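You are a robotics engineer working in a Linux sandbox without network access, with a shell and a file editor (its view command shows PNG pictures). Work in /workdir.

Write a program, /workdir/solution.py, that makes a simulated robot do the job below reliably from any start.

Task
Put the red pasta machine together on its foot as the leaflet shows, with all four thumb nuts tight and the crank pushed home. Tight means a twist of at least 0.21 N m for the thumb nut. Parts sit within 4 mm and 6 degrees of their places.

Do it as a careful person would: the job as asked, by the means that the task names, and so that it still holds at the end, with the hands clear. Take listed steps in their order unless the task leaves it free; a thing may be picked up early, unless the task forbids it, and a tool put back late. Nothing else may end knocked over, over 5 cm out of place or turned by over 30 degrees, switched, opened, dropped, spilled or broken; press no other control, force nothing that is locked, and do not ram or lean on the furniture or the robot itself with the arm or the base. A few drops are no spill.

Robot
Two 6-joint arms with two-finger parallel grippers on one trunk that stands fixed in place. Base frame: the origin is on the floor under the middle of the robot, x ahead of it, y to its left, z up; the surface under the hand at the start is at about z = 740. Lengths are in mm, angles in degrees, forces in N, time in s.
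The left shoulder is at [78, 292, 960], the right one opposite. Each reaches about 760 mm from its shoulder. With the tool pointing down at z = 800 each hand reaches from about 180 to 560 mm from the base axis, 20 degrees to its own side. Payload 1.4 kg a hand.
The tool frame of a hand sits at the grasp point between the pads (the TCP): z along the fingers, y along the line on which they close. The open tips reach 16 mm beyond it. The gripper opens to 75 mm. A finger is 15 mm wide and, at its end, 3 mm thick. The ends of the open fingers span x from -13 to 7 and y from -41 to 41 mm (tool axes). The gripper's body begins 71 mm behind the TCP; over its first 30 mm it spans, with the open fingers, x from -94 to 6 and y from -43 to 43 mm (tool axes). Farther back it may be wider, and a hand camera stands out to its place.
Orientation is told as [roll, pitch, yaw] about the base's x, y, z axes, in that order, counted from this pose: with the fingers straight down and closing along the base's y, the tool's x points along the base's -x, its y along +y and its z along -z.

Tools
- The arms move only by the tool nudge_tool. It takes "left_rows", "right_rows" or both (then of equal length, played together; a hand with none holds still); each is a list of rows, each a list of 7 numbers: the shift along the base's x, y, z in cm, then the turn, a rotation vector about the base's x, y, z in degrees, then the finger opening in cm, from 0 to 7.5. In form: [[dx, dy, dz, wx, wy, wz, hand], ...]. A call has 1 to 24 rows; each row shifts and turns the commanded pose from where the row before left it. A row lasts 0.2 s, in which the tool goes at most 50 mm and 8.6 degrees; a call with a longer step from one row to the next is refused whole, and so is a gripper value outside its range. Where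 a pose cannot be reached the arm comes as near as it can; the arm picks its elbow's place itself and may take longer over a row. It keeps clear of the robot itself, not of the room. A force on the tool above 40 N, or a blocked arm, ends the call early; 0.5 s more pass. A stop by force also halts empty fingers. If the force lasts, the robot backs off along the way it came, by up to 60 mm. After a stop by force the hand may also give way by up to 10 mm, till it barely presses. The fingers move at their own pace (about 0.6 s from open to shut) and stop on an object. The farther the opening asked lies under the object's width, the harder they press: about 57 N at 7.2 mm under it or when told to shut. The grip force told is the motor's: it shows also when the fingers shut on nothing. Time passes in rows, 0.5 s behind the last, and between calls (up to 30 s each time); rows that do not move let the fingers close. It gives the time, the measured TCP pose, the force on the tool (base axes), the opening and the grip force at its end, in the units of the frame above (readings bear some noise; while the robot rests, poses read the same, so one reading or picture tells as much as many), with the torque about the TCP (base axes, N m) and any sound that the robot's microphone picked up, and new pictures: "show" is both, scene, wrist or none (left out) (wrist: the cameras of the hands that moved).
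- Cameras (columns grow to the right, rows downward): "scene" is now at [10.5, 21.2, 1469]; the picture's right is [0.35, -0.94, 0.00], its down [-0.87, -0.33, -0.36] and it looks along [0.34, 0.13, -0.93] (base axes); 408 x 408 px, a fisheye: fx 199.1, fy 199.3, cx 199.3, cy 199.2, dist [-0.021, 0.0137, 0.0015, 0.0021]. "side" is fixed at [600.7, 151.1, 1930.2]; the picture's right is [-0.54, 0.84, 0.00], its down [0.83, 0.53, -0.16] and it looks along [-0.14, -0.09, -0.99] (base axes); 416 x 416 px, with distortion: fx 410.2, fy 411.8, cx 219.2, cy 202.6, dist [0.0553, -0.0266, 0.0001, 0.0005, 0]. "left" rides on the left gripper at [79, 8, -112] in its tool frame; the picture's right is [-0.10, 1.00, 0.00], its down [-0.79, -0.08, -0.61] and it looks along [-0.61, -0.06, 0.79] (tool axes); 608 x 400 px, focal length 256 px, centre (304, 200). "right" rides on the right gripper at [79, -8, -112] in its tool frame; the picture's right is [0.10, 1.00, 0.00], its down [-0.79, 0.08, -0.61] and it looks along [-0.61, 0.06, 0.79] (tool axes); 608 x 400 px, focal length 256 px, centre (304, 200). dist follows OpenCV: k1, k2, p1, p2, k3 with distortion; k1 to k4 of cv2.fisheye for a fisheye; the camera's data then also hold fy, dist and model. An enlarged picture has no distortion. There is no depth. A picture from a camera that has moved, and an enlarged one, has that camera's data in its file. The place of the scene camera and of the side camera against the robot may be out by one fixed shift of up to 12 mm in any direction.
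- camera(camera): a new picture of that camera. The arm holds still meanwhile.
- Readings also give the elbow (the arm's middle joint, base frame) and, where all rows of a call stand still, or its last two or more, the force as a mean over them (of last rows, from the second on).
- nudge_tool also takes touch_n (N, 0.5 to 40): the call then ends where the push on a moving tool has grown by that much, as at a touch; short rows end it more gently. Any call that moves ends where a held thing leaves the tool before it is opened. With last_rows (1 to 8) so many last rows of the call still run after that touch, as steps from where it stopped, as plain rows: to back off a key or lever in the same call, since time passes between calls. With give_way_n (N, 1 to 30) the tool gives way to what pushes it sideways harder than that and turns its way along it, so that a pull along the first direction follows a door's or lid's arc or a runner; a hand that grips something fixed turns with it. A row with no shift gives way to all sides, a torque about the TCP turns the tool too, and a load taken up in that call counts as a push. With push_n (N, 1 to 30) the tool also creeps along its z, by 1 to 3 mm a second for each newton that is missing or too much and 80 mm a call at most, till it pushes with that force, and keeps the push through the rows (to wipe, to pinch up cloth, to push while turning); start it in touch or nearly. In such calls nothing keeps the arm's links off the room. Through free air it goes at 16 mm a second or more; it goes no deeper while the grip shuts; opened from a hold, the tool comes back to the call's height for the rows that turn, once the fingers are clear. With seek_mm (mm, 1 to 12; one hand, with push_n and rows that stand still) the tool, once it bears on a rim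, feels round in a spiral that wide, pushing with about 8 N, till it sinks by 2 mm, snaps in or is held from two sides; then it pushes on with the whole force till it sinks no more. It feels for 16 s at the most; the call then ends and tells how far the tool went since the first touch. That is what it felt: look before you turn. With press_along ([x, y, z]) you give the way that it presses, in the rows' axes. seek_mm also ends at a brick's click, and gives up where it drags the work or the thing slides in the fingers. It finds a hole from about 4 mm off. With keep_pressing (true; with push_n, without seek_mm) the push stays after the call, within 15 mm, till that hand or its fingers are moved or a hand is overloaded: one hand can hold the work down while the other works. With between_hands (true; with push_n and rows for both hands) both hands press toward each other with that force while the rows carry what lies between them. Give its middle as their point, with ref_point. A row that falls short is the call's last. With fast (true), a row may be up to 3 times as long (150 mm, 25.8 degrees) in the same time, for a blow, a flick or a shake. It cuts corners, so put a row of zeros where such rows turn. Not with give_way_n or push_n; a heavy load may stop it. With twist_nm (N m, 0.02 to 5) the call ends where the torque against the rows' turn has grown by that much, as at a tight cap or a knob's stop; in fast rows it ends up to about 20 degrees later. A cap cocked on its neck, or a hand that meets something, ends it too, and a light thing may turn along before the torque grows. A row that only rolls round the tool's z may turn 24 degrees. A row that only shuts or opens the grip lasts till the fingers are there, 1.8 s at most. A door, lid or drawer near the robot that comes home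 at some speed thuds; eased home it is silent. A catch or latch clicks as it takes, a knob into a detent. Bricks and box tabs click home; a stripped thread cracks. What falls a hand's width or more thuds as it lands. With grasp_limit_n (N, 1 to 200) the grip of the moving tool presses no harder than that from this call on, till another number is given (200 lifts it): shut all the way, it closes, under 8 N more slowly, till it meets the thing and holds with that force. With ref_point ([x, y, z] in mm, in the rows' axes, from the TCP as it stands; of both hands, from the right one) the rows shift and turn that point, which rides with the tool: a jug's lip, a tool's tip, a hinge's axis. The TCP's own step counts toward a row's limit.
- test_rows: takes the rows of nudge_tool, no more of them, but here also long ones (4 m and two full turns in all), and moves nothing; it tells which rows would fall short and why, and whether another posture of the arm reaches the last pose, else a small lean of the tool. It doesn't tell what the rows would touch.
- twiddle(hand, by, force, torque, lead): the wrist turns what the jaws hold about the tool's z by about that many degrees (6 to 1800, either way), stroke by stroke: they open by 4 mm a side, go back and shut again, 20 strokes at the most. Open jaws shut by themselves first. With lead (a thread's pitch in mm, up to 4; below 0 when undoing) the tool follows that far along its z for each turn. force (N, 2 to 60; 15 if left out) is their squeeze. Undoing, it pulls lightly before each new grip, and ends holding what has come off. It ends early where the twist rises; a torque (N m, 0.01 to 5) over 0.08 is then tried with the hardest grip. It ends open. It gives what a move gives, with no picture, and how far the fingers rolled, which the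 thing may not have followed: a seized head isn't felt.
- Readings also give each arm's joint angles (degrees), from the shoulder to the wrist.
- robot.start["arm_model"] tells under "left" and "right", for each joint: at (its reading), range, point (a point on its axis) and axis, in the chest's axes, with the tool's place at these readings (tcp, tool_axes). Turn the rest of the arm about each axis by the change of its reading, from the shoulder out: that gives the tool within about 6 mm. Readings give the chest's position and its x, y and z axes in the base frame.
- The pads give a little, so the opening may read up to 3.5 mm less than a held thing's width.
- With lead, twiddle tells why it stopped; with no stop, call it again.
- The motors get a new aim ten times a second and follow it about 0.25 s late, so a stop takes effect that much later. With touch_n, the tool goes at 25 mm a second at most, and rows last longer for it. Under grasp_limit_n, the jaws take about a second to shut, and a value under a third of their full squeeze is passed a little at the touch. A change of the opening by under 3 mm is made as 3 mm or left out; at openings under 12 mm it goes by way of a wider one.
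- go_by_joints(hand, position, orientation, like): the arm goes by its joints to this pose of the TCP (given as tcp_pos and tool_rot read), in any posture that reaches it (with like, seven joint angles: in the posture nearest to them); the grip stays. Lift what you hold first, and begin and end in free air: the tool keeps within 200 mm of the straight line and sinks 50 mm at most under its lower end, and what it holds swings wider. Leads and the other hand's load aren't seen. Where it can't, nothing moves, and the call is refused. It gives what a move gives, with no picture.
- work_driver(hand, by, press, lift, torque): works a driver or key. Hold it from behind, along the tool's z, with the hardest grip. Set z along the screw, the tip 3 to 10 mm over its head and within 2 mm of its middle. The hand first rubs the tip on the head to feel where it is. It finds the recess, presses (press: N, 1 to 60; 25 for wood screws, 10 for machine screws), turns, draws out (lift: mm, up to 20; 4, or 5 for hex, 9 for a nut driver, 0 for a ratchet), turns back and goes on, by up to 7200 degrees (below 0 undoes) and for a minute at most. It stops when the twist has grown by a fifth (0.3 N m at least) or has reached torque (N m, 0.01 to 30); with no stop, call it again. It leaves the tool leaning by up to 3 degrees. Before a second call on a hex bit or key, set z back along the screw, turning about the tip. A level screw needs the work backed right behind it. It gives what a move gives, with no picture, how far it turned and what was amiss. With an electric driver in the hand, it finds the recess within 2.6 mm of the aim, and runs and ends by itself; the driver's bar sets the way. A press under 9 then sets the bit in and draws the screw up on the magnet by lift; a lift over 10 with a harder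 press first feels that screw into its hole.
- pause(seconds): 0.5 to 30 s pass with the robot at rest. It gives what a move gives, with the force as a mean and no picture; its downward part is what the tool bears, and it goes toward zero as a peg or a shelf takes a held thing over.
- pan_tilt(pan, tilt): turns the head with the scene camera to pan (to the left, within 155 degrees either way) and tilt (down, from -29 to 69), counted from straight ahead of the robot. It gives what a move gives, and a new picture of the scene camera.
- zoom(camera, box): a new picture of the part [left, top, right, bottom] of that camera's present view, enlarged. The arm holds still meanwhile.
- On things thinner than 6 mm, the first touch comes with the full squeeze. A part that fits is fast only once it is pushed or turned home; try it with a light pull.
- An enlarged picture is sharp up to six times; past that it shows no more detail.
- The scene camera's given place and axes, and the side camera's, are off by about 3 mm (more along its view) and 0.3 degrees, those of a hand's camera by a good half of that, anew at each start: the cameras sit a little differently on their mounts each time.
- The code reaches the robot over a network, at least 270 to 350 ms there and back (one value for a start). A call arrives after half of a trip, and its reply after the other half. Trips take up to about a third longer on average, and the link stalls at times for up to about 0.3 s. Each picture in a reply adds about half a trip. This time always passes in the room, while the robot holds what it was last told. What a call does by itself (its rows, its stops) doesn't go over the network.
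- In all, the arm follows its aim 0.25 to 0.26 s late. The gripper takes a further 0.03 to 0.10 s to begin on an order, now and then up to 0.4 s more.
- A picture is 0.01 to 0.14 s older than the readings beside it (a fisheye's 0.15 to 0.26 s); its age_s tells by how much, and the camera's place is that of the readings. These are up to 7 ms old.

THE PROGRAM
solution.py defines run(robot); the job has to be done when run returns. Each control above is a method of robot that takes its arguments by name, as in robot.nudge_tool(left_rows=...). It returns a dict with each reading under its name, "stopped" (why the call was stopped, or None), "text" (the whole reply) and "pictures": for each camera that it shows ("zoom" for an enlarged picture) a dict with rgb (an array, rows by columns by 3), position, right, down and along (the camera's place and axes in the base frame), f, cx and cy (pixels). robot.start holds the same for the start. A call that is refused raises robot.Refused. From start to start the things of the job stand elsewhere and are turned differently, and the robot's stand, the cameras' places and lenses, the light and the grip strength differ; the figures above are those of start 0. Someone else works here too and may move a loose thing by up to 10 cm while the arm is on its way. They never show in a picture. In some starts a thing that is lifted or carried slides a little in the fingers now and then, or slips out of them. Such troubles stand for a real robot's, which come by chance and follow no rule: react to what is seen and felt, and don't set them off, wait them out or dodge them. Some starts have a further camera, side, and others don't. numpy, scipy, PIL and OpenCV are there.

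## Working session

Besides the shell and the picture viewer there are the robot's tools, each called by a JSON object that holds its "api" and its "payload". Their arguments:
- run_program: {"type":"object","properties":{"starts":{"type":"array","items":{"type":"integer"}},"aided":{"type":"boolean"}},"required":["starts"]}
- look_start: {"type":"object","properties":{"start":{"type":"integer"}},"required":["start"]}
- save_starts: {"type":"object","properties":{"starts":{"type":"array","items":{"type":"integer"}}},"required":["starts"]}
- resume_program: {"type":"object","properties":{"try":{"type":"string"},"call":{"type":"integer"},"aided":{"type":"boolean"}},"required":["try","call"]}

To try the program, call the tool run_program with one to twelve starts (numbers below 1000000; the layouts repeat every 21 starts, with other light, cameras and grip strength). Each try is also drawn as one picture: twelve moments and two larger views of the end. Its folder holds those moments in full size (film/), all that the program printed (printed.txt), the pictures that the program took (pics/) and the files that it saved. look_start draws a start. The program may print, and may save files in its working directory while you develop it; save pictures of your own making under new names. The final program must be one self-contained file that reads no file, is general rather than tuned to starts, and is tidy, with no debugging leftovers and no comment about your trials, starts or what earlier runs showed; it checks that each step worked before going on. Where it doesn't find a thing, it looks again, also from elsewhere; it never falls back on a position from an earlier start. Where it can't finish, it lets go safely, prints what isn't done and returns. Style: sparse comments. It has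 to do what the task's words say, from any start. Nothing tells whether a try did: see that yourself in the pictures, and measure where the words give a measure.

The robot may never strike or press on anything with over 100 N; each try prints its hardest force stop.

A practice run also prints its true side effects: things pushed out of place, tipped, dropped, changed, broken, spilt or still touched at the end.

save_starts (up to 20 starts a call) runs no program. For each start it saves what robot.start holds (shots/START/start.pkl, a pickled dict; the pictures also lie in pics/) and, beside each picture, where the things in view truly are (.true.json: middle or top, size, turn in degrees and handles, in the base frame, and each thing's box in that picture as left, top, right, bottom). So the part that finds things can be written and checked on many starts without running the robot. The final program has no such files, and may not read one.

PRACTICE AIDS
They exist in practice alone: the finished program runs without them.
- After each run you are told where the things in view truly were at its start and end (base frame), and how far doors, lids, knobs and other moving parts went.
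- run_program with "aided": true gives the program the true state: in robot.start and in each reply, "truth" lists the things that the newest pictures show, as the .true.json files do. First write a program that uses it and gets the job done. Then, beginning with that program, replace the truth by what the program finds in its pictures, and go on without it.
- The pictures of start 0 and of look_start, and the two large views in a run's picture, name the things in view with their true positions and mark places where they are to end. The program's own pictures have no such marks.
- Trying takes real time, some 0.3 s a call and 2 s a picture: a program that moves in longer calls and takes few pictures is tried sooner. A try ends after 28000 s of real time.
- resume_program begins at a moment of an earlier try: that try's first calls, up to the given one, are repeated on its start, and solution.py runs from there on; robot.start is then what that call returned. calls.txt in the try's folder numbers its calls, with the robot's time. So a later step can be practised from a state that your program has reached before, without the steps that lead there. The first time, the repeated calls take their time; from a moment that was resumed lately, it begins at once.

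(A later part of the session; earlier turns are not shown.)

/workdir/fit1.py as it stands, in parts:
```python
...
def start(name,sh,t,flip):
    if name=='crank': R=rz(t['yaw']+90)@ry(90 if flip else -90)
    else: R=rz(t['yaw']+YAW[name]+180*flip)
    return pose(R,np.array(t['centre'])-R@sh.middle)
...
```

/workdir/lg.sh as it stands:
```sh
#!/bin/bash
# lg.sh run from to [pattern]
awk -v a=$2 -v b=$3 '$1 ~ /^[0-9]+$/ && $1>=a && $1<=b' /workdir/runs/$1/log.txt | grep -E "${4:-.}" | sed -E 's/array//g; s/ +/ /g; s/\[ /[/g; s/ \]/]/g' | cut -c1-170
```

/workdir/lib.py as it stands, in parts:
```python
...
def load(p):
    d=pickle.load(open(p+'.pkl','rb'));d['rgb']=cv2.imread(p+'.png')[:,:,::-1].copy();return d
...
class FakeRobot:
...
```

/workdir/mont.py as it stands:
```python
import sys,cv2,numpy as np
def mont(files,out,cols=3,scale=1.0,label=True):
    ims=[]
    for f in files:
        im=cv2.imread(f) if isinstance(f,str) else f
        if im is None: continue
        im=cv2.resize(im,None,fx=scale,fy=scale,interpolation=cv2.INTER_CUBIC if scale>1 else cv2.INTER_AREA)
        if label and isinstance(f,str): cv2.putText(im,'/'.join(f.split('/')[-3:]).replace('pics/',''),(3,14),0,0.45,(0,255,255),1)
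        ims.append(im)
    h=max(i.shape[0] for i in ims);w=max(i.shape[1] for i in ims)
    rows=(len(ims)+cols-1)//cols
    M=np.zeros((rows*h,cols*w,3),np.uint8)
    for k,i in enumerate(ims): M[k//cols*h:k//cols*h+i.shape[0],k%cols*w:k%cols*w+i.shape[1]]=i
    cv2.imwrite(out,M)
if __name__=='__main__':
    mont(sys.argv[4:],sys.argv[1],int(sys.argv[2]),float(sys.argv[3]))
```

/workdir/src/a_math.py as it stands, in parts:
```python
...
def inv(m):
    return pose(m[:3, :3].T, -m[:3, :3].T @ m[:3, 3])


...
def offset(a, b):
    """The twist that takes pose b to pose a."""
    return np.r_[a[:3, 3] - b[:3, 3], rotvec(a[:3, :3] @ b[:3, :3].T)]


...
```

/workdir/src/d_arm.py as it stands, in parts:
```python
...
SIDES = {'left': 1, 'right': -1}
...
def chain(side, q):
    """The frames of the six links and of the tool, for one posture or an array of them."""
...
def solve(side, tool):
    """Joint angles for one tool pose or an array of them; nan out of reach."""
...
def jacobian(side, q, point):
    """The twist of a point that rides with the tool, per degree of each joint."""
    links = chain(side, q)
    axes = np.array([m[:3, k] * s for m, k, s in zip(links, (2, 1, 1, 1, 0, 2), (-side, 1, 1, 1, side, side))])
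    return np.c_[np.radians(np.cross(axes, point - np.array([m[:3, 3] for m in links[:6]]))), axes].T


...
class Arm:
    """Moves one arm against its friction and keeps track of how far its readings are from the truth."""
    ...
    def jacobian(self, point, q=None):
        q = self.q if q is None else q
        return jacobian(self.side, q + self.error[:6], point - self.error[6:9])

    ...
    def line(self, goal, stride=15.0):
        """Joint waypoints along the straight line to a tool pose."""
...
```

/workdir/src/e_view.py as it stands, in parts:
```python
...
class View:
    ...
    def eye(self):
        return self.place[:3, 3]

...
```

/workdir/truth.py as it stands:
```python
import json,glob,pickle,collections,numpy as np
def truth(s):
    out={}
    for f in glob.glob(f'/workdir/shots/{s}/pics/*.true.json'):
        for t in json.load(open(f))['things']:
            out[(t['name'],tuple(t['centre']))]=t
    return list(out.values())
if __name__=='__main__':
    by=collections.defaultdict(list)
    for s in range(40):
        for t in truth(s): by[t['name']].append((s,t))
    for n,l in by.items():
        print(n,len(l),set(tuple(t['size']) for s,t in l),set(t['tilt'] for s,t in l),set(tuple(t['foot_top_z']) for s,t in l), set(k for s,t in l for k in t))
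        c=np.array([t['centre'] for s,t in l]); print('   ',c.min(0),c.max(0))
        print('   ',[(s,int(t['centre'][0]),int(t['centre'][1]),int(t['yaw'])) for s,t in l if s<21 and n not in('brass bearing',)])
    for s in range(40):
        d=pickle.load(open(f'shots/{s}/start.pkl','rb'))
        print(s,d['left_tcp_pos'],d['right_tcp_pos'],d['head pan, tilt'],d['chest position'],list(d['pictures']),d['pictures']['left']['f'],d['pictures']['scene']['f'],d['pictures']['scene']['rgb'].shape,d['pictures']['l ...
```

```bash
cd /workdir && ./lg.sh 019_start20 544 606 'pulse|anchor' | cut -c1-130 | head -60; ./lg.sh 019_start20 728 790 'pulse|nut at|aim' | cut -c1-110 | head -70
```

```text
 544 1170 anchor [-0.06 -0.29 0.85 -0.06 0.37 0.23] q 0.75 n 3156
 545 1173 pulse [0. 0. 0. 0. -1.37 -2.56] got [0.06 0.01 -0.12 -0.01 -1.65 -2.41]
 546 1175 pulse [0. 0. 0. 0. 0.62 0.78] got [0.02 -0.05 0.62 0.01 0.71 0.72]
 547 1176 pulse [0. 0. 0. -0.49 0. 0.] got [0. -0.13 0.39 -0.37 -0.04 -0.03]
 548 1176 anchor [0.52 -0.85 0.3 -0.05 0.26 0.02] q 0.74 n 3054
 549 1178 pulse [0. -0.48 0. 0. -0.66 -2.66] got [0.13 -1.02 0.22 0.07 -0.61 -2.51]
 550 1180 pulse [0. 0. 0. 0. 0.18 -0.78] got [0. -0. 0.36 0. 0.25 -0.66]
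 551 1182 pulse [0. 0. 0. -1.11 0.67 4.52] got [0. -0.13 0.59 -1.91 0.47 4.28]
 552 1182 anchor [-0.12 0.07 0.1 -0.06 0.29 0.11] q 0.74 n 3485
 553 1184 pulse [0. 0. 0. 0. 0. 1.69] got [0.1 0.04 0.32 -0. 0.07 1.92]
 554 1186 pulse [0. 0. 0. 0. 0. -1.63] got [-0.02 -0.11 0.32 -0.08 -0.01 -1.75]
 556 1189 anchor [-0.54 0.69 -0.83 -0.09 0.36 0.18] q 0.75 n 3334
 559 1196 anchor [-0.03 -0.24 0.57 -0.06 0.06 0.13] q 0.73 n 3139
 561 1199 anchor [-0.1 0.24 0.84 -0.01 0.25 0.03] q 0.73 n 2944
 562 1201 pulse [0. -0.57 0. 0. -1.28 -3.26] got [-0.02 -0.12 0.46 0.01 -1.47 -3.07]
 563 1203 pulse [0. -0.65 0. -0.78 0.53 2.48] got [-0.01 -0.56 0.47 -0.61 0.61 2.42]
 564 1204 pulse [0. 0. 0. 0. -0.58 -3.16] got [0.01 -0.03 0.48 -0.04 -0.49 -3.]
 565 1204 anchor [1.17 -0.86 -0.1 -0. 0.01 -0.01] q 0.73 n 3046
 566 1207 pulse [0. -0.54 0. -0.69 0. 1.27] got [0.11 -0.76 0.3 -0.72 0.06 1.41]
 567 1208 pulse [0. 0. 0. 0. 0.16 -0.75] got [0.03 0.05 -0.13 0.08 0.16 -1.16]
 568 1208 anchor [-0.24 0.01 -0.4 -0.01 0.17 0.01] q 0.73 n 3417
 569 1211 pulse [0. 0. 0. 0. -0.38 0.] got [0.12 -0.03 0.33 0. -0.47 0.08]
 570 1213 pulse [0. 0. 0. 0. 0.3 -1.22] got [-0. -0.01 0.4 0.06 0.34 -1.33]
 571 1214 pulse [0. 0. 0. -1.19 0.63 4.78] got [-0.02 0.04 -0.06 -0.82 0.57 4.38]
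 573 1217 anchor [-0.7 -0.3 0.17 -0.05 0.49 0.06] q 0.73 n 2905
 576 1225 anchor [0.58 -0.31 0.24 -0.11 0.1 0.06] q 0.73 n 3085
 578 1227 anchor [-0.14 0.53 0.3 -0.04 0.13 0.1] q 0.73 n 3103
 579 1230 pulse [0. 0. 0. 0. -1.81 -5.52] got [0.04 0.04 0.33 0.09 -1.94 -5.23]
 580 1231 pulse [0. 0. 0. -0.94 0.79 3.65] got [-0. -0.04 0.43 -1.66 0.73 3.88]
 581 1233 pulse [0. -0.48 0. 0. 0.45 2.14] got [-0.02 -0.84 0.69 -0.07 0.33 2.16]
 582 1233 anchor [0.38 -0.15 -0.31 0.09 0.11 0.08] q 0.75 n 3254
 583 1235 pulse [0. 0. 0. 0. -0.72 -3.42] got [0.12 -0.04 -0.09 -0.02 -0.71 -3.56]
 584 1237 pulse [0. 0. 0. 0. 0.43 0.92] got [0.02 0. 0. -0. 0.79 0.98]
 585 1239 pulse [0. 0. 0. 0. -0.34 -0.19] got [-0.02 -0.03 0.07 -0.08 -0.23 -0.16]
 586 1239 anchor [-0.02 -0.56 0.07 -0.02 0.05 0.02] q 0.71 n 3516
 587 1242 pulse [0. 0. 0. 0. -0.51 0.] got [0.12 -0.07 -0.02 -0.05 -0.5 0.12]
 588 1243 pulse [0. 0. 0. 0. 0.45 0.49] got [-0. -0.04 0.09 -0.04 0.23 0.71]
 590 1246 anchor [-0.95 0.69 0.14 -0.06 0.36 0.09] q 0.74 n 2880
 593 1254 anchor [0.23 0. -0.1 -0.08 0.12 0.12] q 0.73 n 3122
 595 1256 anchor [-0.41 0.74 -0.01 0.02 0.07 0.16] q 0.73 n 3527
 596 1258 pulse [0. 0. 0. 0. -1.51 -2.09] got [-0.01 -0.09 1.25 -0.19 -1.41 -1.88]
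 597 1260 pulse [0. 0. 0. -0.8 0. 0.46] got [-0.02 0.2 -0.3 0.12 -0.03 0.22]
 598 1262 pulse [0. 0. 0. 0. -0.63 -3.95] got [-0.01 -0.13 1.03 -0.15 -0.62 -4.06]
 599 1262 anchor [1.3 -1.63 0.93 0.03 -0.31 -0.2] q 0.71 n 3288
 600 1265 pulse [0. -0.76 0. -1.04 0.54 3.34] got [0.15 -1.01 0.68 -1.79 0.53 3.4]
 601 1267 pulse [0. 0. 0. 0. 0.71 1.71] got [-0.02 0.04 0.33 0.07 0.78 1.69]
 602 1268 pulse [0. 0. 0. 0. -0.47 -2.04] got [-0.02 -0.06 0.12 -0.08 -0.3 -2.09]
 603 1268 anchor [-0.58 -0.46 -0.27 0.06 0.13 0.05] q 0.74 n 3189
 604 1271 pulse [0. 0. 0. 0. -0.72 -0.75] got [0.14 -0.01 0.19 0.04 -0.78 -1.01]
 605 1272 pulse [0. -0.41 0. 0. 0.41 -0.32] got [0.02 -0.51 0.68 -0.21 0.56 -0.11]
 606 1274 pulse [0. 0. 0. -0.88 0.39 3.18] got [0. 0. 0.22 -0.66 0.21 3.24]
 744 1628 aim [-3.95 -2.24 5.61 0.18 0.31 -1.56] miss 6.3
 745 1631 pulse [0. 0. 0. 0. 1.88 6.3] got [-0.01 0.05 0.47 -0.04 1.6 5.97]
 745 1631 aim [-1. -0.16 3.87 -0.41 -1.45 4.21] miss 1.8
 746 1632 pulse [0. 0. 0. 0. 0.35 1.88] got [-0.01 0.17 0.09 0.19 0.58 2.05]
 746 1632 aim [-0.64 1.06 2.19 -0.47 -1.84 6.18] miss 1.9
 747 1634 pulse [0. 0. 0. 0. -0.11 1.33] got [-0.02 -0.02 0.03 -0.07 -0.04 1.03]
 748 1634 aim [0.37 0.81 1.31 -0.8 -2.46 6.3] miss 1.5
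 749 1636 pulse [0. -0.48 0. 0. -0.31 -0.35] got [-0.03 -0.71 0.99 -0.22 -0.22 -0.39]
 749 1636 aim [-1.87 1.38 2.47 -0.81 -2.21 5.94] miss 3.3
 750 1638 pulse [0. 0. 0. -1.59 -0.9 -6.86] got [-0.01 0.2 -0.34 -1.93 -1.05 -6.79]
 750 1638 aim [2.91 -1.17 3.25 0.06 -1.89 -0.28] miss 3.5
 751 1639 pulse [0. 0. 0. 0. -0.67 -4.37] got [-0.06 -0.07 0.17 -0.09 -0.58 -4.08]
 752 1639 aim [-1.09 -0.75 3.38 1.07 -0.57 -3.98] miss 2.0
 753 1642 pulse [0. 0. 0. 0. 0.6 2.02] got [-0.04 0.03 -0.06 -0.05 0.59 2.11]
 753 1642 aim [0.88 -0.02 3.86 0.77 -1.39 -1.87] miss 0.9
 755 1645 nut at [0.6 -5.78 11.32 0.97 -0.43 0.2] {'centre': [531.0, -439.0, 748.0], 'yaw': -143.0, 'tilt': 0}
 757 1651 nut at [1.63 4.35 10.2 -1.59 -1.02 0.53] {'centre': [531.0, -439.0, 748.0], 'yaw': -143.0, 'tilt': 0
 759 1653 aim [-1.08 0.05 -0.63 0.21 -0.06 -0.74] miss 1.2
 760 1656 pulse [0. -0.65 0. 0. 0.32 1.53] got [-0.02 -0.5 -0.08 -0.07 0.34 1.59]
 760 1656 aim [1.17 -0.16 4.49 -0.34 -1.2 0.8] miss 0.9
 762 1658 nut at [3.71 -1.19 15.8 -0.33 -1.45 -0.19] {'centre': [531.0, -439.0, 748.0], 'yaw': -143.0, 'tilt':
 764 1665 nut at [0.5 -2.02 11. 1.4 -0.01 0.44] {'centre': [531.0, -439.0, 748.0], 'yaw': -143.0, 'tilt': 0}
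 766 1667 aim [2.11 0.73 2.51 -1.01 -0.91 -0.42] miss 2.5
 767 1670 pulse [0. 0. 0. 0. -0.77 -2.35] got [-0.04 0.18 -0.29 0.05 -0.97 -2.54]
 767 1670 aim [0.91 -0.44 1.77 -0.93 -0.02 -2.89] miss 1.0
 768 1671 pulse [0. -0.41 0. 0. -0.17 -1.27] got [-0.01 -0.51 0.31 -0.21 -0.04 -1.23]
 768 1671 aim [0.76 0.25 4.83 -0.64 -0.1 -3.97] miss 0.7
 769 1671 aim [-0.54 0.06 5.39 -0.84 -0.04 -4.32] miss 1.6
 770 1673 pulse [0. 0. 0. 0. 0.37 1.95] got [0.02 0.26 -0.33 0.13 0.17 1.83]
 770 1673 aim [0.69 -0.88 4.73 -1.36 -0.48 -2.63] miss 1.0
 772 1676 nut at [3.11 -2.84 12.28 -1.24 -1.02 -0.28] {'centre': [531.0, -439.0, 748.0], 'yaw': -143.0, 'tilt'
 774 1683 nut at [4.75 -0.37 9.78 -0.32 -1.3 0.39] {'centre': [531.0, -439.0, 748.0], 'yaw': -143.0, 'tilt': 0
 776 1685 aim [-1.89 -1.02 -1. 0.27 0.28 -0.07] miss 2.6
 777 1688 pulse [0. -0.65 0. 0. 0.82 2.32] got [0.01 -0.21 -0.3 0.07 0.82 2.25]
 777 1688 aim [0.89 -0.38 2.86 -0.01 -0.99 2.18] miss 0.8
 779 1690 nut at [2.7 -1.83 13.18 -0.52 -1.19 -0.29] {'centre': [531.0, -439.0, 748.0], 'yaw': -143.0, 'tilt':
 781 1697 nut at [4.02 -2.38 11.16 1.53 -0.76 0.53] {'centre': [531.0, -439.0, 748.0], 'yaw': -143.0, 'tilt': 
 783 1699 aim [1.02 0.73 1.76 -1.43 -0.66 -0.36] miss 1.5
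 784 1701 pulse [0. -0.43 0. 0. -0.43 -0.93] got [-0.03 -0.6 -0.2 0.01 -0.49 -0.89]
 784 1701 aim [1.58 -0.42 7.88 -1.8 -1.02 -1.25] miss 1.1
 785 1703 pulse [0. 0. 0. 0. -0.19 -1.22] got [0.01 -0.02 0.04 -0.02 -0.39 -1.34]
 785 1703 aim [0.59 -0.77 7.58 -1.62 -0.56 -2.55] miss 1.0
 786 1703 aim [0.02 -0.73 7.51 -1.57 -0.48 -2.72] miss 1.4
 787 1705 pulse [0. 0. 0. 0. 0.39 0.92] got [0.03 0.13 -0.24 0.07 0.39 1.3]
 787 1705 aim [1.34 -0.71 7.78 -1.74 -0.96 -1.45] miss 1.1
 789 1708 nut at [3.77 -2.57 14.98 -1.27 -1.51 -0.17] {'centre': [531.0, -439.0, 748.0], 'yaw': -143.0, 'tilt'
```

```bash
cd /workdir && cat > t_bias.py <<'E'
from lib import *
import matplotlib; matplotlib.use('Agg'); import matplotlib.pyplot as plt
def moves(run):
    out=[];f=open(f'runs/{run}/moves.pk','rb')
    while True:
        try: out.append(pickle.load(f))
        except EOFError: return out
M=moves('018_start20')[:250]+moves('019_start20')
fig,ax=plt.subplots(4,6,figsize=(21,13))
for r,side in enumerate((1,-1)):
  for j in range(6):
    P=[m for m in M if m['side']==side and m['by']=='pulse']
    x=np.array([m['aims'][0][j]-m['q0'][j] for m in P]);y=np.array([m['q'][j]-m['q0'][j] for m in P]);c=[m['q0'][2] for m in P]
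    a=ax[2*r,j];a.scatter(x,y,c=c,s=10,cmap='jet',vmin=40,vmax=120);a.grid();a.set_xlim(-4.5,4.5);a.set_ylim(-2.5,2.5);a.set_title(f'side {side} j{j+1} pulse: move vs lead')
    F=[m for m in M if m['side']==side and m['by']=='follow' and m['free'] and len(m['aims'])>4]
    d=np.array([m['aims'][-2][j]-m['q'][j] for m in F]);v=np.array([m['aims'][-4][j]-m['aims'][-5][j] for m in F]);c=[m['q'][2] for m in F]
    a=ax[2*r+1,j];a.scatter(v,d,c=c,s=10,cmap='jet',vmin=40,vmax=120);a.grid();a.set_xlim(-4.5,4.5);a.set_ylim(-5,5);a.set_title('follow: left lead vs last step')
plt.tight_layout();plt.savefig('v/a.png',dpi=75)
E
python t_bias.py
```

```text
Traceback (most recent call last):
  File "/workdir/t_bias.py", line 2, in <module>
    import matplotlib; matplotlib.use('Agg'); import matplotlib.pyplot as plt
    ^^^^^^^^^^^^^^^^^
ModuleNotFoundError: No module named 'matplotlib'
```

View /workdir/v/a.png

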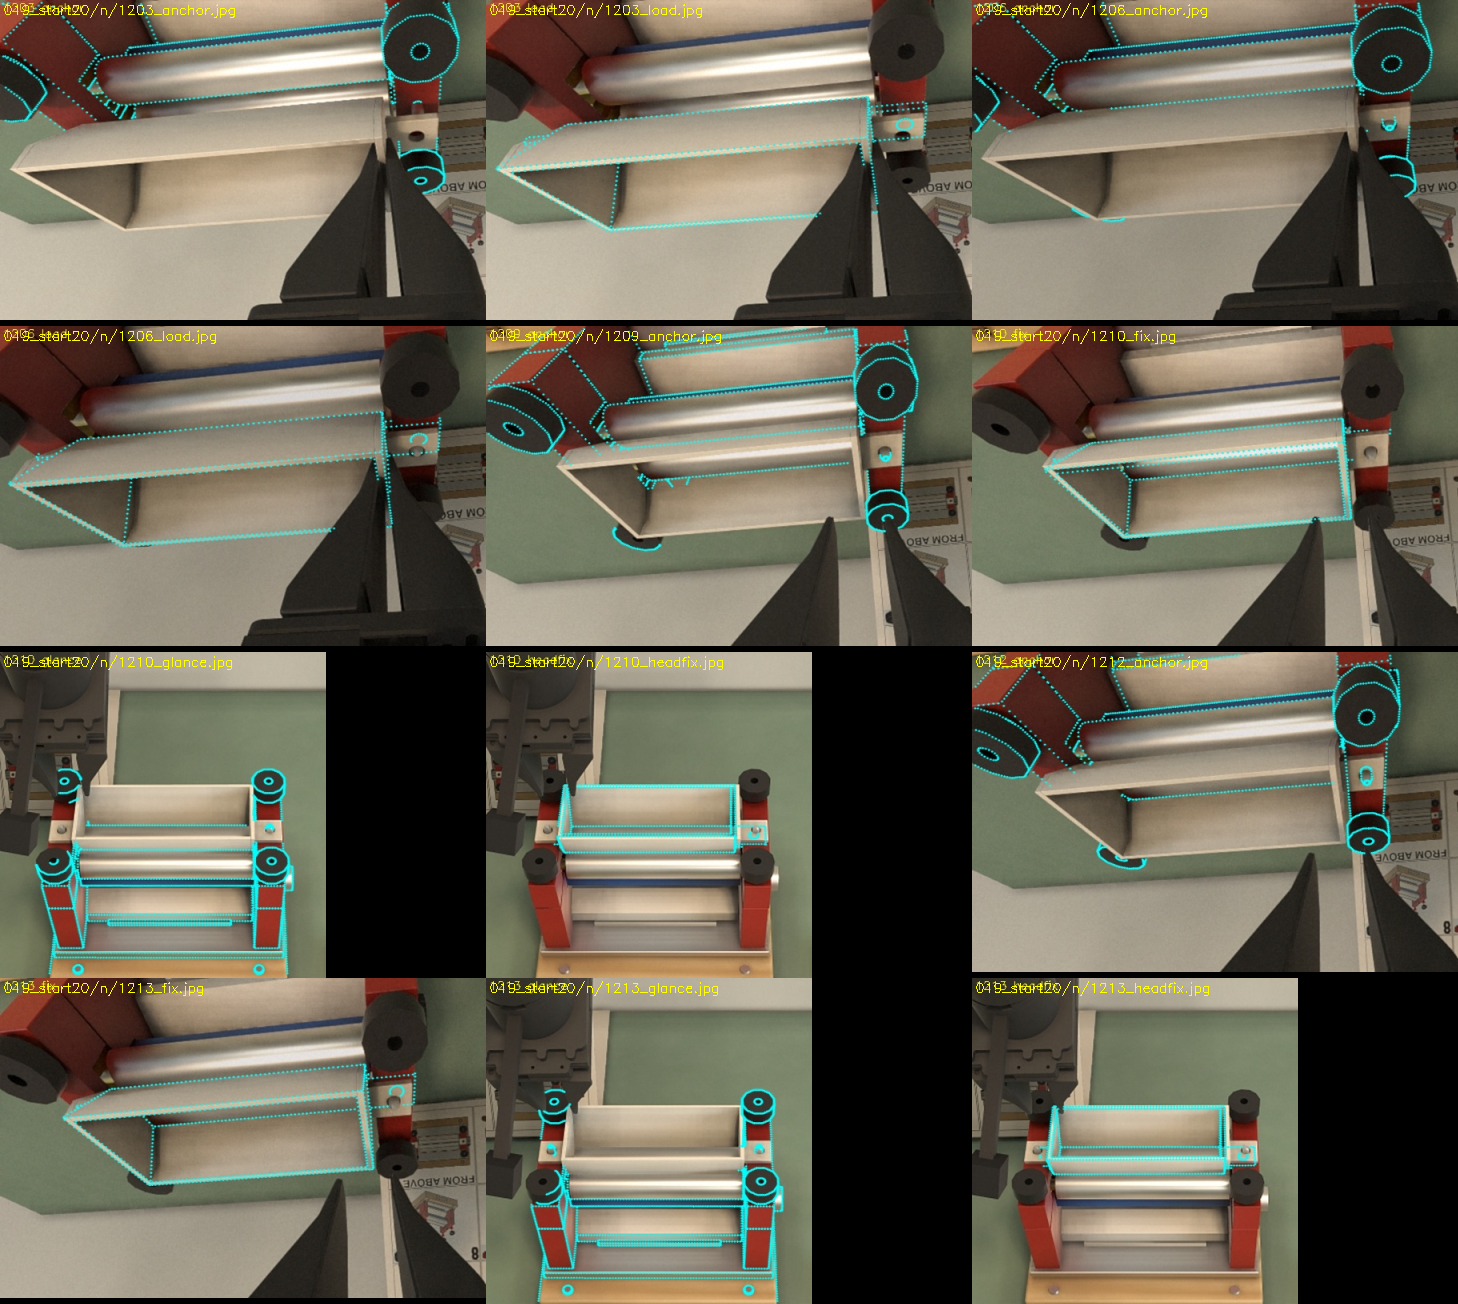

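```bash
cd /workdir && cat >> lib.py <<'E'
def moves(run):
    out=[];f=open(f'/workdir/runs/{run}/moves.pk','rb')
    while True:
        try: out.append(pickle.load(f))
        except EOFError: return out
def scatter(x,y,c,title,xr,yr,cr=(40,120),w=250,h=230):
    im=np.full((h,w,3),255,np.uint8);px=lambda a,b:(int((a-xr[0])/(xr[1]-xr[0])*w),int(h-(b-yr[0])/(yr[1]-yr[0])*h))
    for k in range(-9,10):
        col=(120,120,120) if k==0 else (225,225,225)
        cv2.line(im,px(k,yr[0]),px(k,yr[1]),col);cv2.line(im,px(xr[0],k),px(xr[1],k),col)
    for a,b,v in zip(x,y,c): cv2.circle(im,px(a,b),2,cv2.applyColorMap(np.uint8([[np.clip((v-cr[0])/(cr[1]-cr[0]),0,1)*255]]),cv2.COLORMAP_JET)[0,0].tolist(),-1)
    cv2.putText(im,title,(3,12),0,0.42,(0,0,0));cv2.rectangle(im,(0,0),(w-1,h-1),(0,0,0));return im
E
cat > t_bias.py <<'E'
from lib import *
M=moves('018_start20')[:250]+moves('019_start20');rows=[]
for r,side in enumerate((1,-1)):
  A,B=[],[]
  for j in range(6):
    P=[m for m in M if m['side']==side and m['by']=='pulse']
    x=np.array([m['aims'][0][j]-m['q0'][j] for m in P]);y=np.array([m['q'][j]-m['q0'][j] for m in P]);c=[m['q0'][2] for m in P]
    A.append(scatter(x,y,c,f'{side} j{j+1} move vs lead',(-4.5,4.5),(-2.5,2.5)))
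    F=[m for m in M if m['side']==side and m['by']=='follow' and m['free'] and len(m['aims'])>4]
    d=np.array([m['aims'][-2][j]-m['q'][j] for m in F]);v=np.array([m['aims'][-4][j]-m['aims'][-5][j] for m in F]);c=[m['q'][2] for m in F]
    B.append(scatter(v,d,c,'follow: lead left vs last step',(-4.5,4.5),(-5,5)))
  rows+=[np.hstack(A),np.hstack(B)]
cv2.imwrite('v/a.png',np.vstack(rows))
E
python t_bias.py
```

```text
(no output)
```

View /workdir/v/a.png

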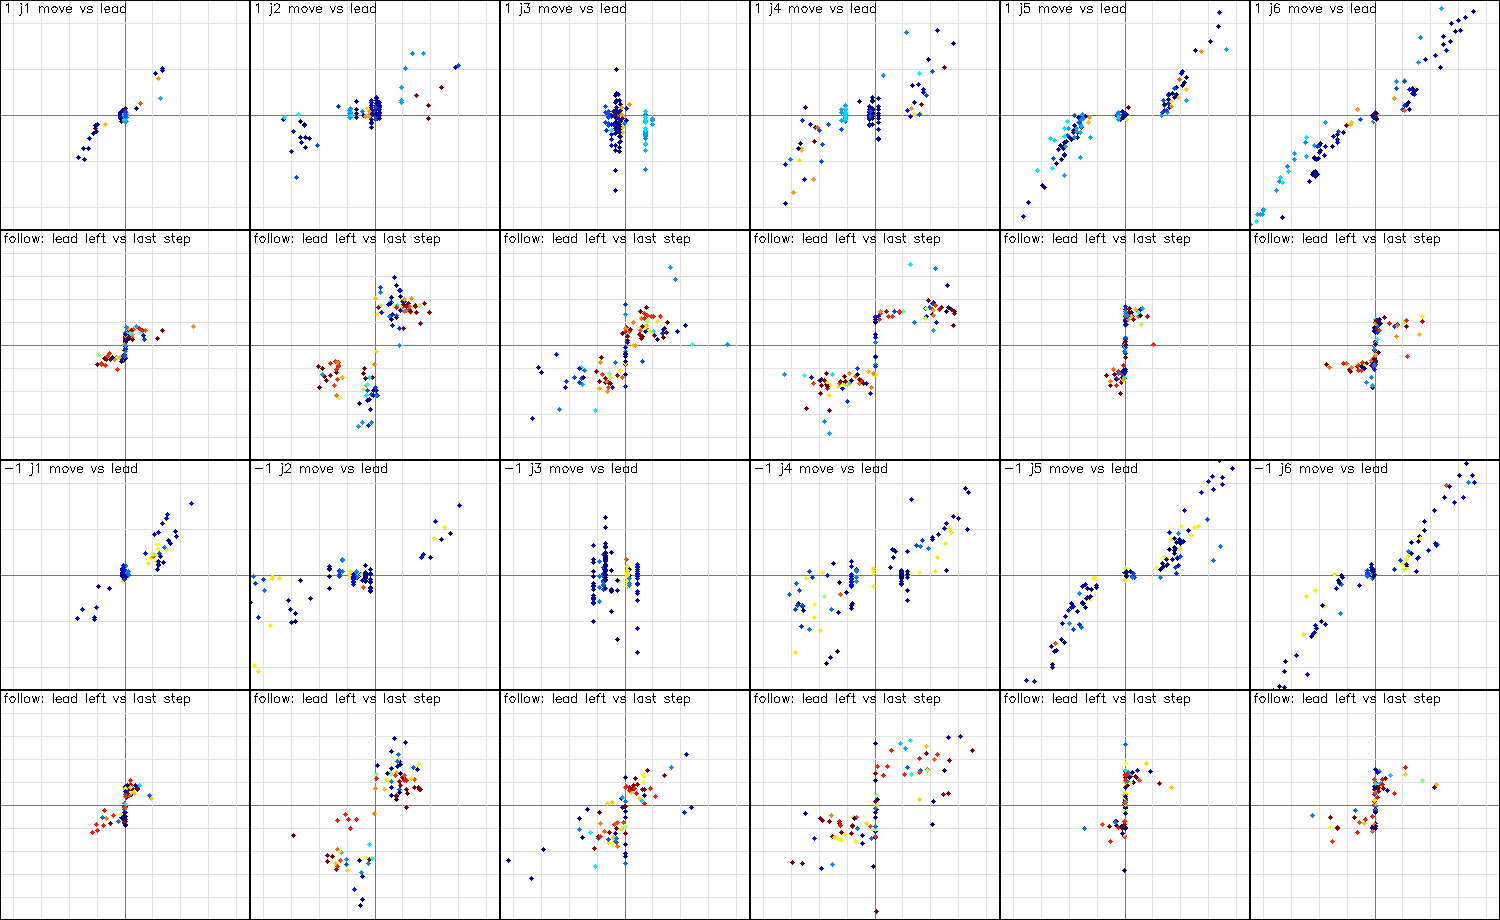

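```bash
cd /workdir && cat > t.py <<'E'
from lib import *
for s in range(6):
    r=FakeRobot(s)
    for h in SIDES:
        a=Arm(r,h);j=np.delete(r.start[h+'_joint angles'],2)
        print(s,h,a.q-j,offset(chain(a.side,j)[6],a.command),r.start['chest position'], offset(a.lens.place@inv(a.mount),a.command).round(3)[:1])
print(r.start[h+'_joint angles'],r.start[h+'_tcp_pos'],r.start['pictures'][h]['position'],r.start['pictures'][h]['right'])
E
python t.py; for r in 018_start20 019_start20; do grep "travel right\|TEXT" runs/$r/log.txt | sed -E 's/ +/ /g; s/\[ /[/g; s/ \]/]/g; s/travel right//' | cut -c1-140 | awk -v r=$r '(r=="019_start20" && $1<720) || (r!="019_start20" && $1<370)'; done
```

```text
0 left [-0.01  0.01 -0.01  0.01  0.05 -0.  ] [-0.06 -0.17  0.   -0.05  0.01 -0.  ] [0.0, 0.2, 960.1] [0.]
0 right [-0.   -0.04  0.08 -0.12 -0.01 -0.  ] [-0.15 -0.02  0.15 -0.01  0.08 -0.  ] [0.0, 0.2, 960.1] [0.]
1 left [-0.04  0.03  0.06 -0.04 -0.04 -0.03] [-0.04 -0.08  0.4   0.01 -0.07 -0.01] [0.0, 0.1, 960.1] [0.]
1 right [ 0.01 -0.05  0.05  0.04  0.07  0.02] [ 0.43 -0.07 -0.05  0.04 -0.08  0.  ] [0.0, 0.1, 960.1] [0.]
2 left [ 0.06 -0.02  0.03 -0.03  0.04  0.07] [ 0.17  0.19  0.05 -0.02  0.04 -0.01] [-0.1, 0.1, 959.8] [0.]
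2 right [ 0.04 -0.03 -0.04  0.06 -0.01  0.04] [ 0.23 -0.12 -0.28 -0.01 -0.   -0.  ] [-0.1, 0.1, 959.8] [0.]
3 left [ 0.02 -0.06  0.02 -0.06 -0.    0.02] [-0.16 -0.01 -0.14 -0.06  0.08 -0.  ] [-0.1, 0.0, 960.2] [-0.]
3 right [ 0.03 -0.03  0.    0.03  0.    0.03] [ 0.09 -0.2  -0.16  0.    0.   -0.  ] [-0.1, 0.0, 960.2] [0.]
4 left [ 0.01  0.04 -0.05 -0.01 -0.03 -0.09] [-0.18  0.17 -0.02  0.04  0.01  0.1 ] [0.1, 0.1, 959.9] [0.]
4 right [-0.06  0.06 -0.07  0.09 -0.01 -0.06] [ 0.1   0.39  0.   -0.01 -0.08 -0.  ] [0.1, 0.1, 959.9] [0.]
5 left [ 0.13  0.04  0.03 -0.03  0.07  0.03] [-0.29  0.27  0.28 -0.04 -0.07  0.1 ] [-0.2, 0.0, 960.2] [-0.]
5 right [-0.01  0.04  0.05 -0.01  0.   -0.  ] [ 0.06  0.06  0.37  0.04 -0.07  0.  ] [-0.2, 0.0, 960.2] [0.]
[26.6, 8.3, 0.0, 85.5, 85.2, 89.0, 25.6] [292.5, -159.1, 1023.9] [ 212.2 -170.  1134.8] [-0.12  0.99  0.02]
 41 89  13 rows; miss [0.03 -0.05 0.43 -0.54 0.01 0.17] [0.51 0.69 -1.5] bias [-0.04 -0.07 -0.17 -0.11 0.07 -0.16]
 44 94  13 rows; miss [-0.06 0.8 -0.42 0.06 0.23 -0.1] [1.94 0.14 -3.41] bias [-0.03 -0.27 -0.07 -0.13 0.02 -0.14]
 46 100  20 rows; miss [0.08 0.02 -0.1 -0.43 0. -0.33] [1.24 1.42 1.08] bias [-0.05 -0.28 -0.04 -0.02 0.02 -0.06]
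 49 108  24 rows; miss [-0.02 0.32 -0.79 -0.22 0.01 -0.18] [3.32 0.58 1.86] bias [-0.04 -0.36 0.15 0.04 0.01 -0.01]
 60 130  33 rows; miss [0.16 -0.28 0.54 -0.69 0.57 0.42] [-1.4 0.02 1.46] bias [-0.03 -0.47 0.06 0.04 -0.01 -0.12]
 65 140  9 rows; miss [0.3 -0.23 0.28 0.31 0.03 -0.09] [-1.48 2.83 -0.29] bias [-0.1 -0.44 -0.1 0.22 -0.02 -0.1]
 74 158  25 rows; miss [-0.05 0.28 -1.25 0.69 0.08 -0.12] [1.18 -0.18 3.53] bias [-0.12 -0.47 0.13 0. -0.05 -0.12]
 104 229  15 rows; miss [0.25 -0.44 0.21 -0.27 -0.1 0.23] [0.08 1.35 0.53] bias [-0.16 -0.46 0.01 0.12 -0.08 -0.18]
 125 279  16 rows; miss [-0.01 -0.24 -0.09 -0.72 -0.19 0.54] [3.6 0.48 2.22] bias [-0.16 -0.4 0.03 0.3 -0.03 -0.31]
 136 298  23 rows; miss [-0.18 0.13 0. 0.06 -0.08 -0.08] [0.64 -1.55 -1.36] bias [-0.1 -0.43 -0.03 0.39 0.03 -0.17]
 146 322  20 rows; miss [0.05 0.35 0.7 -0.68 0.26 -0.07] [-1.39 -0.76 -6.73] bias [-0.09 -0.61 -0.56 0.5 -0.04 -0.12]
 159 346  28 rows; miss [-0.03 -0.24 -0.36 0.27 -0.17 -0.1] [0.96 0.92 3.99] bias [-0.09 -0.87 -0.03 0.13 0.02 -0.1]
 222 518  24 rows; miss [-0.24 -0.28 0.09 -0.01 -0.25 -0.2] [1.18 -0.55 1.59] bias [-0.01 -0.77 0.09 0.05 0.1 -0.05]
 227 529  15 rows; miss [0.6 -0.74 0.76 -0.42 0.49 0.46] [-1.25 1.2 -1.12] bias [-0.14 -0.59 -0.17 0.4 -0.08 -0.2]
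 372 844  15 rows; miss [-0.14 0.11 -0.38 -0.04 -0.36 -0.01] [2.39 1.07 0.9] bias [-0.1 -0.62 -0.07 0.41 0.01 -0.2]
 381 860  24 rows; miss [-0.04 0.37 0.29 0.03 -0.21 0.12] [-1.48 -0.92 -5.53] bias [-0.03 -0.74 -0.26 0.55 0.12 -0.18]
 433 966  18 rows; miss [-0.26 -0.39 0.06 0.41 -0.13 -0.31] [-0.5 -1.6 2.04] bias [0.07 -0.58 -0.5 0.59 0.26 -0.02]
 441 981  20 rows; miss [0.09 0.13 0.96 -0.32 -0.65 -0.12] [-3.2 -0.17 -7.14] bias [0.11 -0.65 -0.62 0.68 0.43 0.09]
 461 1014  20 rows; miss [0.5 -0.66 0.23 -0.16 0.93 0.55] [-1.02 -0.43 1.08] bias [-0.01 -0.37 -0.75 0.81 0.26 0.04]
 465 1027  10 rows; miss [0.24 -0.53 0.1 -0.17 0.34 0.04] [-2.17 0.81 3.07] bias [-0.07 -0.24 -0.77 0.85 0.18 0.03]
 532 1151  15 rows; miss [0.13 0.41 -0.69 0.21 0.2 0.38] [2.13 1.31 -0.1] bias [-0.1 -0.34 -0.6 0.8 0.13 -0.07]
 541 1168  20 rows; miss [-0.23 -0.7 0.78 -0.33 -0.58 0.11] [-0.52 -0.86 3.06] bias [-0.08 -0.28 -0.71 0.99 0.1 -0.05]
 616 1300  22 rows; miss [-0.33 0.29 2.35 -1.53 -0.68 0.13] [-1.47 -2.06 -12.52] bias [0. -0.16 -1.15 1.2 0.27 -0.08]
 707 1546 TEXT stopped in row 13 (right hand): the torque grew by the amount asked; the commanded pose is now the measured one ['stopped in 
 716 1571  23 rows; miss [0.09 1.15 -1.67 2.53 0.12 -0.4] [-1.49 0.01 0.54] bias [-0.01 -0.32 -0.9 0.9 0.25 -0.01]
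```

```bash
cd /workdir && cat > t.py <<'E'
from lib import *
def band(side,q):
    a=Arm.__new__(Arm);a.side,a.weight,a.extra_band=side,0,0;return a.band(q)
for runs in (('018_start20','019_start20'),('018_start1',),):
  M=[m for m in moves(runs[0]) if m['n']<=369]+(moves(runs[1]) if len(runs)>1 else [])
  for side in (1,-1):
    rows=[]
    for m in M:
        if m['side']!=side or m['by']!='follow' or not m['free'] or len(m['aims'])<5: continue
        way=np.sign(m['aims'][-2]-m['aims'][-1]);ok=(way*(m['q']-m['q0'])>0.5)&(np.abs(m['aims'][-2]-m['aims'][-1])>0.1)
        Ji=np.linalg.inv(jacobian(side,m['q'],chain(side,m['q'])[6][:3,3]))
        r=m['aims'][-2]-m['q']-way*band(side,m['q'])
        rows+=[(m['n'],Ji[j],r[j]/1,j) for j in range(6) if ok[j]]
    print(runs,side)
    for k in range(0,len(rows)-40,80):
        R=rows[k:k+80];w=np.array([2,1,1,1,2,2.])[[r[3] for r in R]];A=np.array([r[1] for r in R])*w[:,None];y=np.array([r[2] for r in R])*w
        d=np.linalg.solve(A.T@A+0.02*np.eye(6),A.T@y);print('  n',R[0][0],R[-1][0],d,'rms %.2f -> %.2f'%(y.std(),(y-A@d).std()))
E
python t.py
```

```text
('018_start20', '019_start20') 1
  n 1 124 [ 1.21 -0.72  1.24 -0.2  -0.35  0.04] rms 0.44 -> 0.42
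  n 124 331 [ 1.49 -0.14  0.51 -0.07 -0.18  0.01] rms 0.41 -> 0.38
  n 331 479 [ 0.78  1.02  0.79  0.02 -0.22  0.04] rms 0.42 -> 0.41
  n 479 798 [ 0.31 -0.11 -0.63 -0.15 -0.01  0.07] rms 0.42 -> 0.39
  n 800 1177 [ 1.61  2.21 -0.5  -0.13 -0.16  0.13] rms 1.15 -> 1.09
('018_start20', '019_start20') -1
  n 2 104 [ 0.7  -1.52  1.7  -0.15 -0.4  -0.15] rms 0.69 -> 0.63
  n 104 381 [-0.05 -0.89  3.35 -0.02 -0.14  0.03] rms 0.62 -> 0.45
  n 381 616 [ 0.29 -0.48  5.83 -0.11 -0.35 -0.05] rms 0.86 -> 0.60
  n 616 1043 [ 2.04 -0.77  1.58 -0.13 -0.54 -0.25] rms 1.04 -> 1.01
('018_start1',) 1
  n 1 107 [ 0.57  0.53  3.44 -0.21 -0.27 -0.05] rms 0.63 -> 0.57
  n 107 266 [ 0.78  2.99  1.55  0.08 -0.15  0.28] rms 0.64 -> 0.50
  n 266 344 [ 2.07  0.3   1.76 -0.12 -0.33  0.09] rms 0.49 -> 0.41
('018_start1',) -1
  n 2 106 [ 0.03 -1.12  1.09 -0.14 -0.06 -0.1 ] rms 0.70 -> 0.68
  n 126 213 [ 0.44 -1.13  1.6   0.13 -0.14 -0.02] rms 0.46 -> 0.42
```

```bash
cd /workdir && for r in "860 935" "962 1042" "1119 1175"; do ./lg.sh 019_start20 $r 'height|tighten|lag' | sed -E "s/\{.*//; s/stroke lag \[([^ ]+ ){5}([^ ]+)\] width/lag \2 w/; s/turned \[([^ ]+ ){5}/turned /" | awk '{$1=""; printf "%s |", substr($0,1,62)} END {print ""}'; echo; done; ./lg.sh 019_start20 797 860 'nut at|first|width' | cut -c1-70;  ./lg.sh 019_start20 935 962 'nut at|first|width' | cut -c1-70;  ./lg.sh 019_start20 1057 1119 'nut at|first|width' | cut -c1-70; ./lg.sh 019_start20 370 460 'sink|ended|fix|load' | cut -c1-110 | tail -42
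```

```text
 1857 height 6.00 | 1861 lag 0.61 w 26.2 [0.01 -0.02 0.04] | 1864 height 5.60 | 1868 lag 0.82 w 25.8 [0.07 0.03 0.01] | 1876 height 4.88 | 1879 lag 1.8 w 26.0 [0.02 0.04 0.03] | 1882 height 4.48 | 1886 lag 1.49 w 26.0 [0.06 0.06 0.01] | 1889 height 3.91 | 1893 lag 1.36 w 26.2 [0.07 0.01 0.03] | 1897 height 3.51 | 1900 lag 0.42 w 26.0 [0.03 0.05 0.07] | 1906 height 3.18 | 1910 lag 1.36 w 25.8 [0.09 0.04 0.03] | 1913 height 2.78 | 1917 lag 0.29 w 25.8 [-0.01 0.03 0.06] | 1922 height 2.47 | 1926 lag 1.35 w 25.8 [0.05 0.01 0.05] | 1929 height 2.07 | 1932 lag 1.03 w 27.8 [0.05 0.02 0.07] | 1940 height 1.93 | 1944 lag 1.14 w 25.8 [0.05 0.01 0.06] | 1947 height 1.53 | 1951 lag 1.18 w 25.8 [0.01 0.04 0.01] | 1957 height 1.17 | 1961 lag 1.61 w 25.8 [0.02 -0.08 0.03] | 1966 height 0.96 | 1970 lag 1.07 w 25.8 [0.01 -0.03 0.09] | 1978 height 0.67 | 1993 tighten None turned -144.22] [0.13 0.05 0.05] [-4.7 -0.8 | 1998 height 0.45 | 2014 tighten None turned -142.91] [0.07 0.07 0.05] [-6.2 0.2  | 2017 height -0.02 | 2036 tighten None turned -143.76] [0. -0.06 0.04] [-6.6 -0.8  | 2043 height -0.15 | 2060 tighten True turned -129.45] [0.14 -0.06 -0.22] [2.6 2.4 |

 2131 height 6.08 | 2135 lag 1.7 w 26.9 [-0.05 0.16 0.05] | 2139 height 5.67 | 2142 lag 1.85 w 27.6 [-0.08 0.15 0.08] | 2149 height 4.89 | 2152 lag 1.73 w 27.6 [-0.09 0.07 0.05] | 2156 height 4.47 | 2159 lag 2.06 w 25.5 [-0.22 0.13 0.07] | 2167 height 3.84 | 2170 lag 2.08 w 27.6 [-0.1 0.07 0.04] | 2173 height 3.42 | 2177 lag 1.86 w 25.8 [-0.05 0.08 0.08] | 2183 height 2.84 | 2186 lag 1.7 w 27.4 [-0.13 0.11 0.05] | 2190 height 2.42 | 2193 lag 1.98 w 25.5 [-0.17 0.15 0.06] | 2199 height 1.53 | 2202 lag 1.85 w 26.5 [-0.12 0.18 0.07] | 2206 height 1.11 | 2210 lag 1.44 w 25.8 [-0.04 0.06 0.05] | 2217 height 1.81 | 2221 lag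 1.84 w 27.6 [-0.16 0.11 0.11] | 2224 height 1.40 | 2227 lag 1.81 w 26.2 [-0.07 0.16 0.07] | 2235 height 0.53 | 2238 lag 1.53 w 27.6 [-0.07 0.09 0.09] | 2244 height -0.61 | 2260 tighten None turned -148.16] [-0.19 0.28 0.04] [-3.3 -2. | 2268 height 1.25 | 2271 lag 1.76 w 25.5 [-0.09 0.13 0.02] | 2277 height 0.90 | 2294 tighten None turned -148.25] [-0.13 0.25 0.07] [-3.3 -2. | 2297 height 0.41 | 2315 tighten None turned -148.28] [-0.09 0.06 0.1] [-4.3 -4.1 | 2322 height 0.08 | 2337 tighten True turned -102.94] [0.05 0. -0.05] [0.6 1.1 0. |

 2499 height 5.47 | 2504 lag 1.48 w 25.8 [0. 0. 0.03] | 2508 height 4.94 | 2512 lag 1.5 w 26.2 [-0.01 0. 0.04] | 2515 height 4.41 | 2520 lag 1.45 w 26.9 [-0.05 0. 0.07] | 2523 height 3.88 | 2527 lag 1.62 w 26.7 [-0.02 -0.02 0.02] | 2530 height 3.60 | 2535 lag 1.5 w 26.0 [0.02 0.01 0.03] | 2538 height 3.07 | 2542 lag 1.23 w 26.7 [0.03 -0.04 0.04] | 2550 height 2.88 | 2553 lag 1.29 w 26.5 [0.01 -0.01 0.04] | 2557 height 2.35 | 2561 lag 1.34 w 27.4 [0. 0.04 0.07] | 2564 height 2.08 | 2569 lag 1.25 w 26.9 [-0.01 0.03 0.06] | 2573 height 1.54 | 2577 lag 1.34 w 27.1 [0. -0.07 0.02] | 2580 height 1.29 | 2585 lag 1.5 w 27.1 [0. -0.09 0.07] | 2588 height 0.92 | 2594 lag 1.3 w 26.9 [0.02 0.04 0.09] | 2597 height 0.66 | 2602 lag 1.52 w 26.7 [0.07 -0.02 0.04] | 2608 height 0.41 | 2625 tighten None turned 169.26] [-0.03 -0.03 0.07] [4.2 -0.8 | 2633 height 0.05 | 2652 tighten True turned -179.36] [0.14 0.19 -0.06] [-1. 0.2  |

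 804 1743 width 25.8 of 27.5
 815 1761 nut at [2.61 -2.43 13.21 -0.04 -1.28 1.09] {'centre': [531.0
 817 1767 nut at [6.96 1.5 9.48 -0.29 -1.63 1.07] {'centre': [531.0, -
 825 1778 nut at [2. -0.86 13.06 -0.59 -1. 0.49] {'centre': [531.0, -4
 827 1785 nut at [4.06 -3.17 11.17 0.97 -0.51 0.41] {'centre': [531.0,
 835 1796 nut at [2.08 -1.21 11.56 -1.03 -0.68 -1.01] {'centre': [531.
 837 1803 nut at [4.35 0.52 9.97 0.18 -0.63 -1.71] {'centre': [531.0, 
 846 1816 nut at [1.47 -1.2 10.82 0.49 -1.15 0.03] {'centre': [531.0, 
 848 1822 nut at [4.34 0.84 10.86 -0.3 -0.27 -0.74] {'centre': [531.0,
 857 1835 nut at [-1.48 -1.62 7.18 1.31 0.13 0.11] {'centre': [531.0, 
 857 1835 first stroke 112
 943 2081 width 25.8 of 27.5
 957 2105 nut at [-0.75 -1.21 9.88 -0.51 -0.21 0.] {'centre': [470.0, 
 959 2111 nut at [0.72 0.6 6.45 0.04 0.2 1.78] {'centre': [472.0, -37.
 959 2111 first stroke 128
1065 2393 width 25.8 of 27.5
1084 2424 nut at [2.64 -1.58 9.38 -0.84 -1.1 0.34] {'centre': [472.0, 
1086 2431 nut at [2.99 -0.64 9.28 -0.52 -0.76 -1.26] {'centre': [472.0
1101 2453 nut at [0.92 -0.35 9.23 -0.38 -0.37 2.83] {'centre': [472.0,
1103 2460 nut at [-1.5 0.66 9.14 0.37 0.65 2.17] {'centre': [472.0, -3
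1116 2478 nut at [-1.4 0.62 8.31 0.38 0.97 -0.87] {'centre': [472.0, -
1116 2478 first stroke 120
 379 853 load [-0.15 3.11 -1.93 1.32 -1.62 0.] q 0.76 n 988
 383 860 load [0.07 -0.33 0.37 -0.16 0.39 -0.14] q 0.84 n 808
 386 865 load [-0.93 -1.03 0.88 -0.54 -0.11 -0.12] q 0.86 n 983
 390 870 load [-0.22 0.54 -0.69 0.57 0.11 0.06] q 0.81 n 1086
 391 876 sink 0 at [-0.85 -1.8 6.44 -0.62 0.73 -0.1] stop 14.0 [0.9 0.4 -2.6]
 392 878 sink 0 at [-0.12 -1.34 5.89 -0.17 -0.03 -0.05] stop 2.4 [-0.5 -0.8 -2.]
 393 884 sink 1 at [0.05 -0.94 4.48 -0.26 -0.03 0.15] stop 2.4 [-1.6 -1.7 -2.]
 394 890 sink 2 at [0.26 -0.85 4.27 -0.26 -0.03 0.15] stop 1.0 [-2.8 -1.7 -0.7]
 396 890 load [-0.74 -1.31 0.56 -1.91 -0.54 -0.44] q 0.86 n 834
 396 890 ended at [0.24 -2.56 3.86 -2.06 -0.38 -0.1]
 399 895 load [-0.18 0.31 -0.23 0.22 0.04 -0.01] q 0.84 n 1097
 404 903 load [-0.16 0.51 -0.6 0.47 0.46 0.02] q 0.80 n 1200
 409 910 load [-0.23 -0.36 -0.12 0.15 -0.01 0.01] q 0.81 n 1191
 412 919 sink 0 at [-1.62 -3.24 5.51 -0.78 1.11 -0.17] stop 14.0 [2.7 2.8 -1.7]
 413 922 sink 0 at [-1.39 -3.3 4.92 -0.33 0.55 -0.17] stop 2.4 [0.5 0. -1.2]
 414 927 sink 1 at [-0.77 -2.28 4.64 -0.22 0.37 -0.04] stop 1.4 [-1.1 -0.8 -1.1]
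 415 933 sink 2 at [-0.27 -1.97 4.65 -0.21 0.27 0.13] stop 1.1 [0.5 0.3 0.7]
 417 933 load [-0.61 -1.61 0.86 -2.16 -0.35 -0.73] q 0.84 n 857
 417 933 ended at [-0.27 -5.16 4.78 -2.27 -0.04 -0.48]
 420 938 load [-0.01 1.27 -0.25 -0.3 -0.57 -0.1] q 0.84 n 1174
 424 944 load [-0.14 -0.4 0.14 0. 0.2 -0.12] q 0.82 n 1252
 425 949 sink 0 at [-1.15 -0.56 2.28 -0.44 0.98 0.04] stop 14.0 [-1.1 0.6 -3.3]
 426 952 sink 0 at [-0.83 0.07 1.64 0.03 0.24 0.14] stop -2.5 [1.1 0.8 0.6]
 428 952 load [-0.28 -0.18 -0.01 -0.49 -0.44 -0.13] q 0.86 n 901
 428 952 ended at [-0.55 -0.92 0.6 -0.18 -0.19 0.19]
 432 958 fix [-0.09 -0.83 0.09 -0.23 0.19 -0.32] q 0.83 n 1181
 440 975 load [0.13 1.93 -0.27 0.22 1.37 0.08] q 0.75 n 866
 443 981 load [-0.05 -0.9 0.22 0.23 0.56 -0.04] q 0.82 n 649
 446 984 load [0.14 0.19 0.42 -0.33 0.71 -0.15] q 0.83 n 814
 451 991 load [0.95 0.36 -1.66 1.07 0.27 0.66] q 0.80 n 806
 453 998 sink 0 at [-3.6 -1.72 4.19 -0.42 1.54 0.35] stop 14.0 [-0.6 -1.5 -3.3]
 454 1001 sink 0 at [0.77 0.2 -0.58 -0.02 -0.19 -0.08] stop -2.5 [-0.3 1.2 0.2]
 456 1001 load [-1.01 -0.19 1.69 -0.22 -0.03 0.03] q 0.85 n 753
 456 1001 ended at [0.64 -0.91 0.19 -0. -0.23 -0.01]
 460 1007 fix [0.65 -0.57 -0.03 0.01 0.03 0.1] q 0.88 n 746
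```

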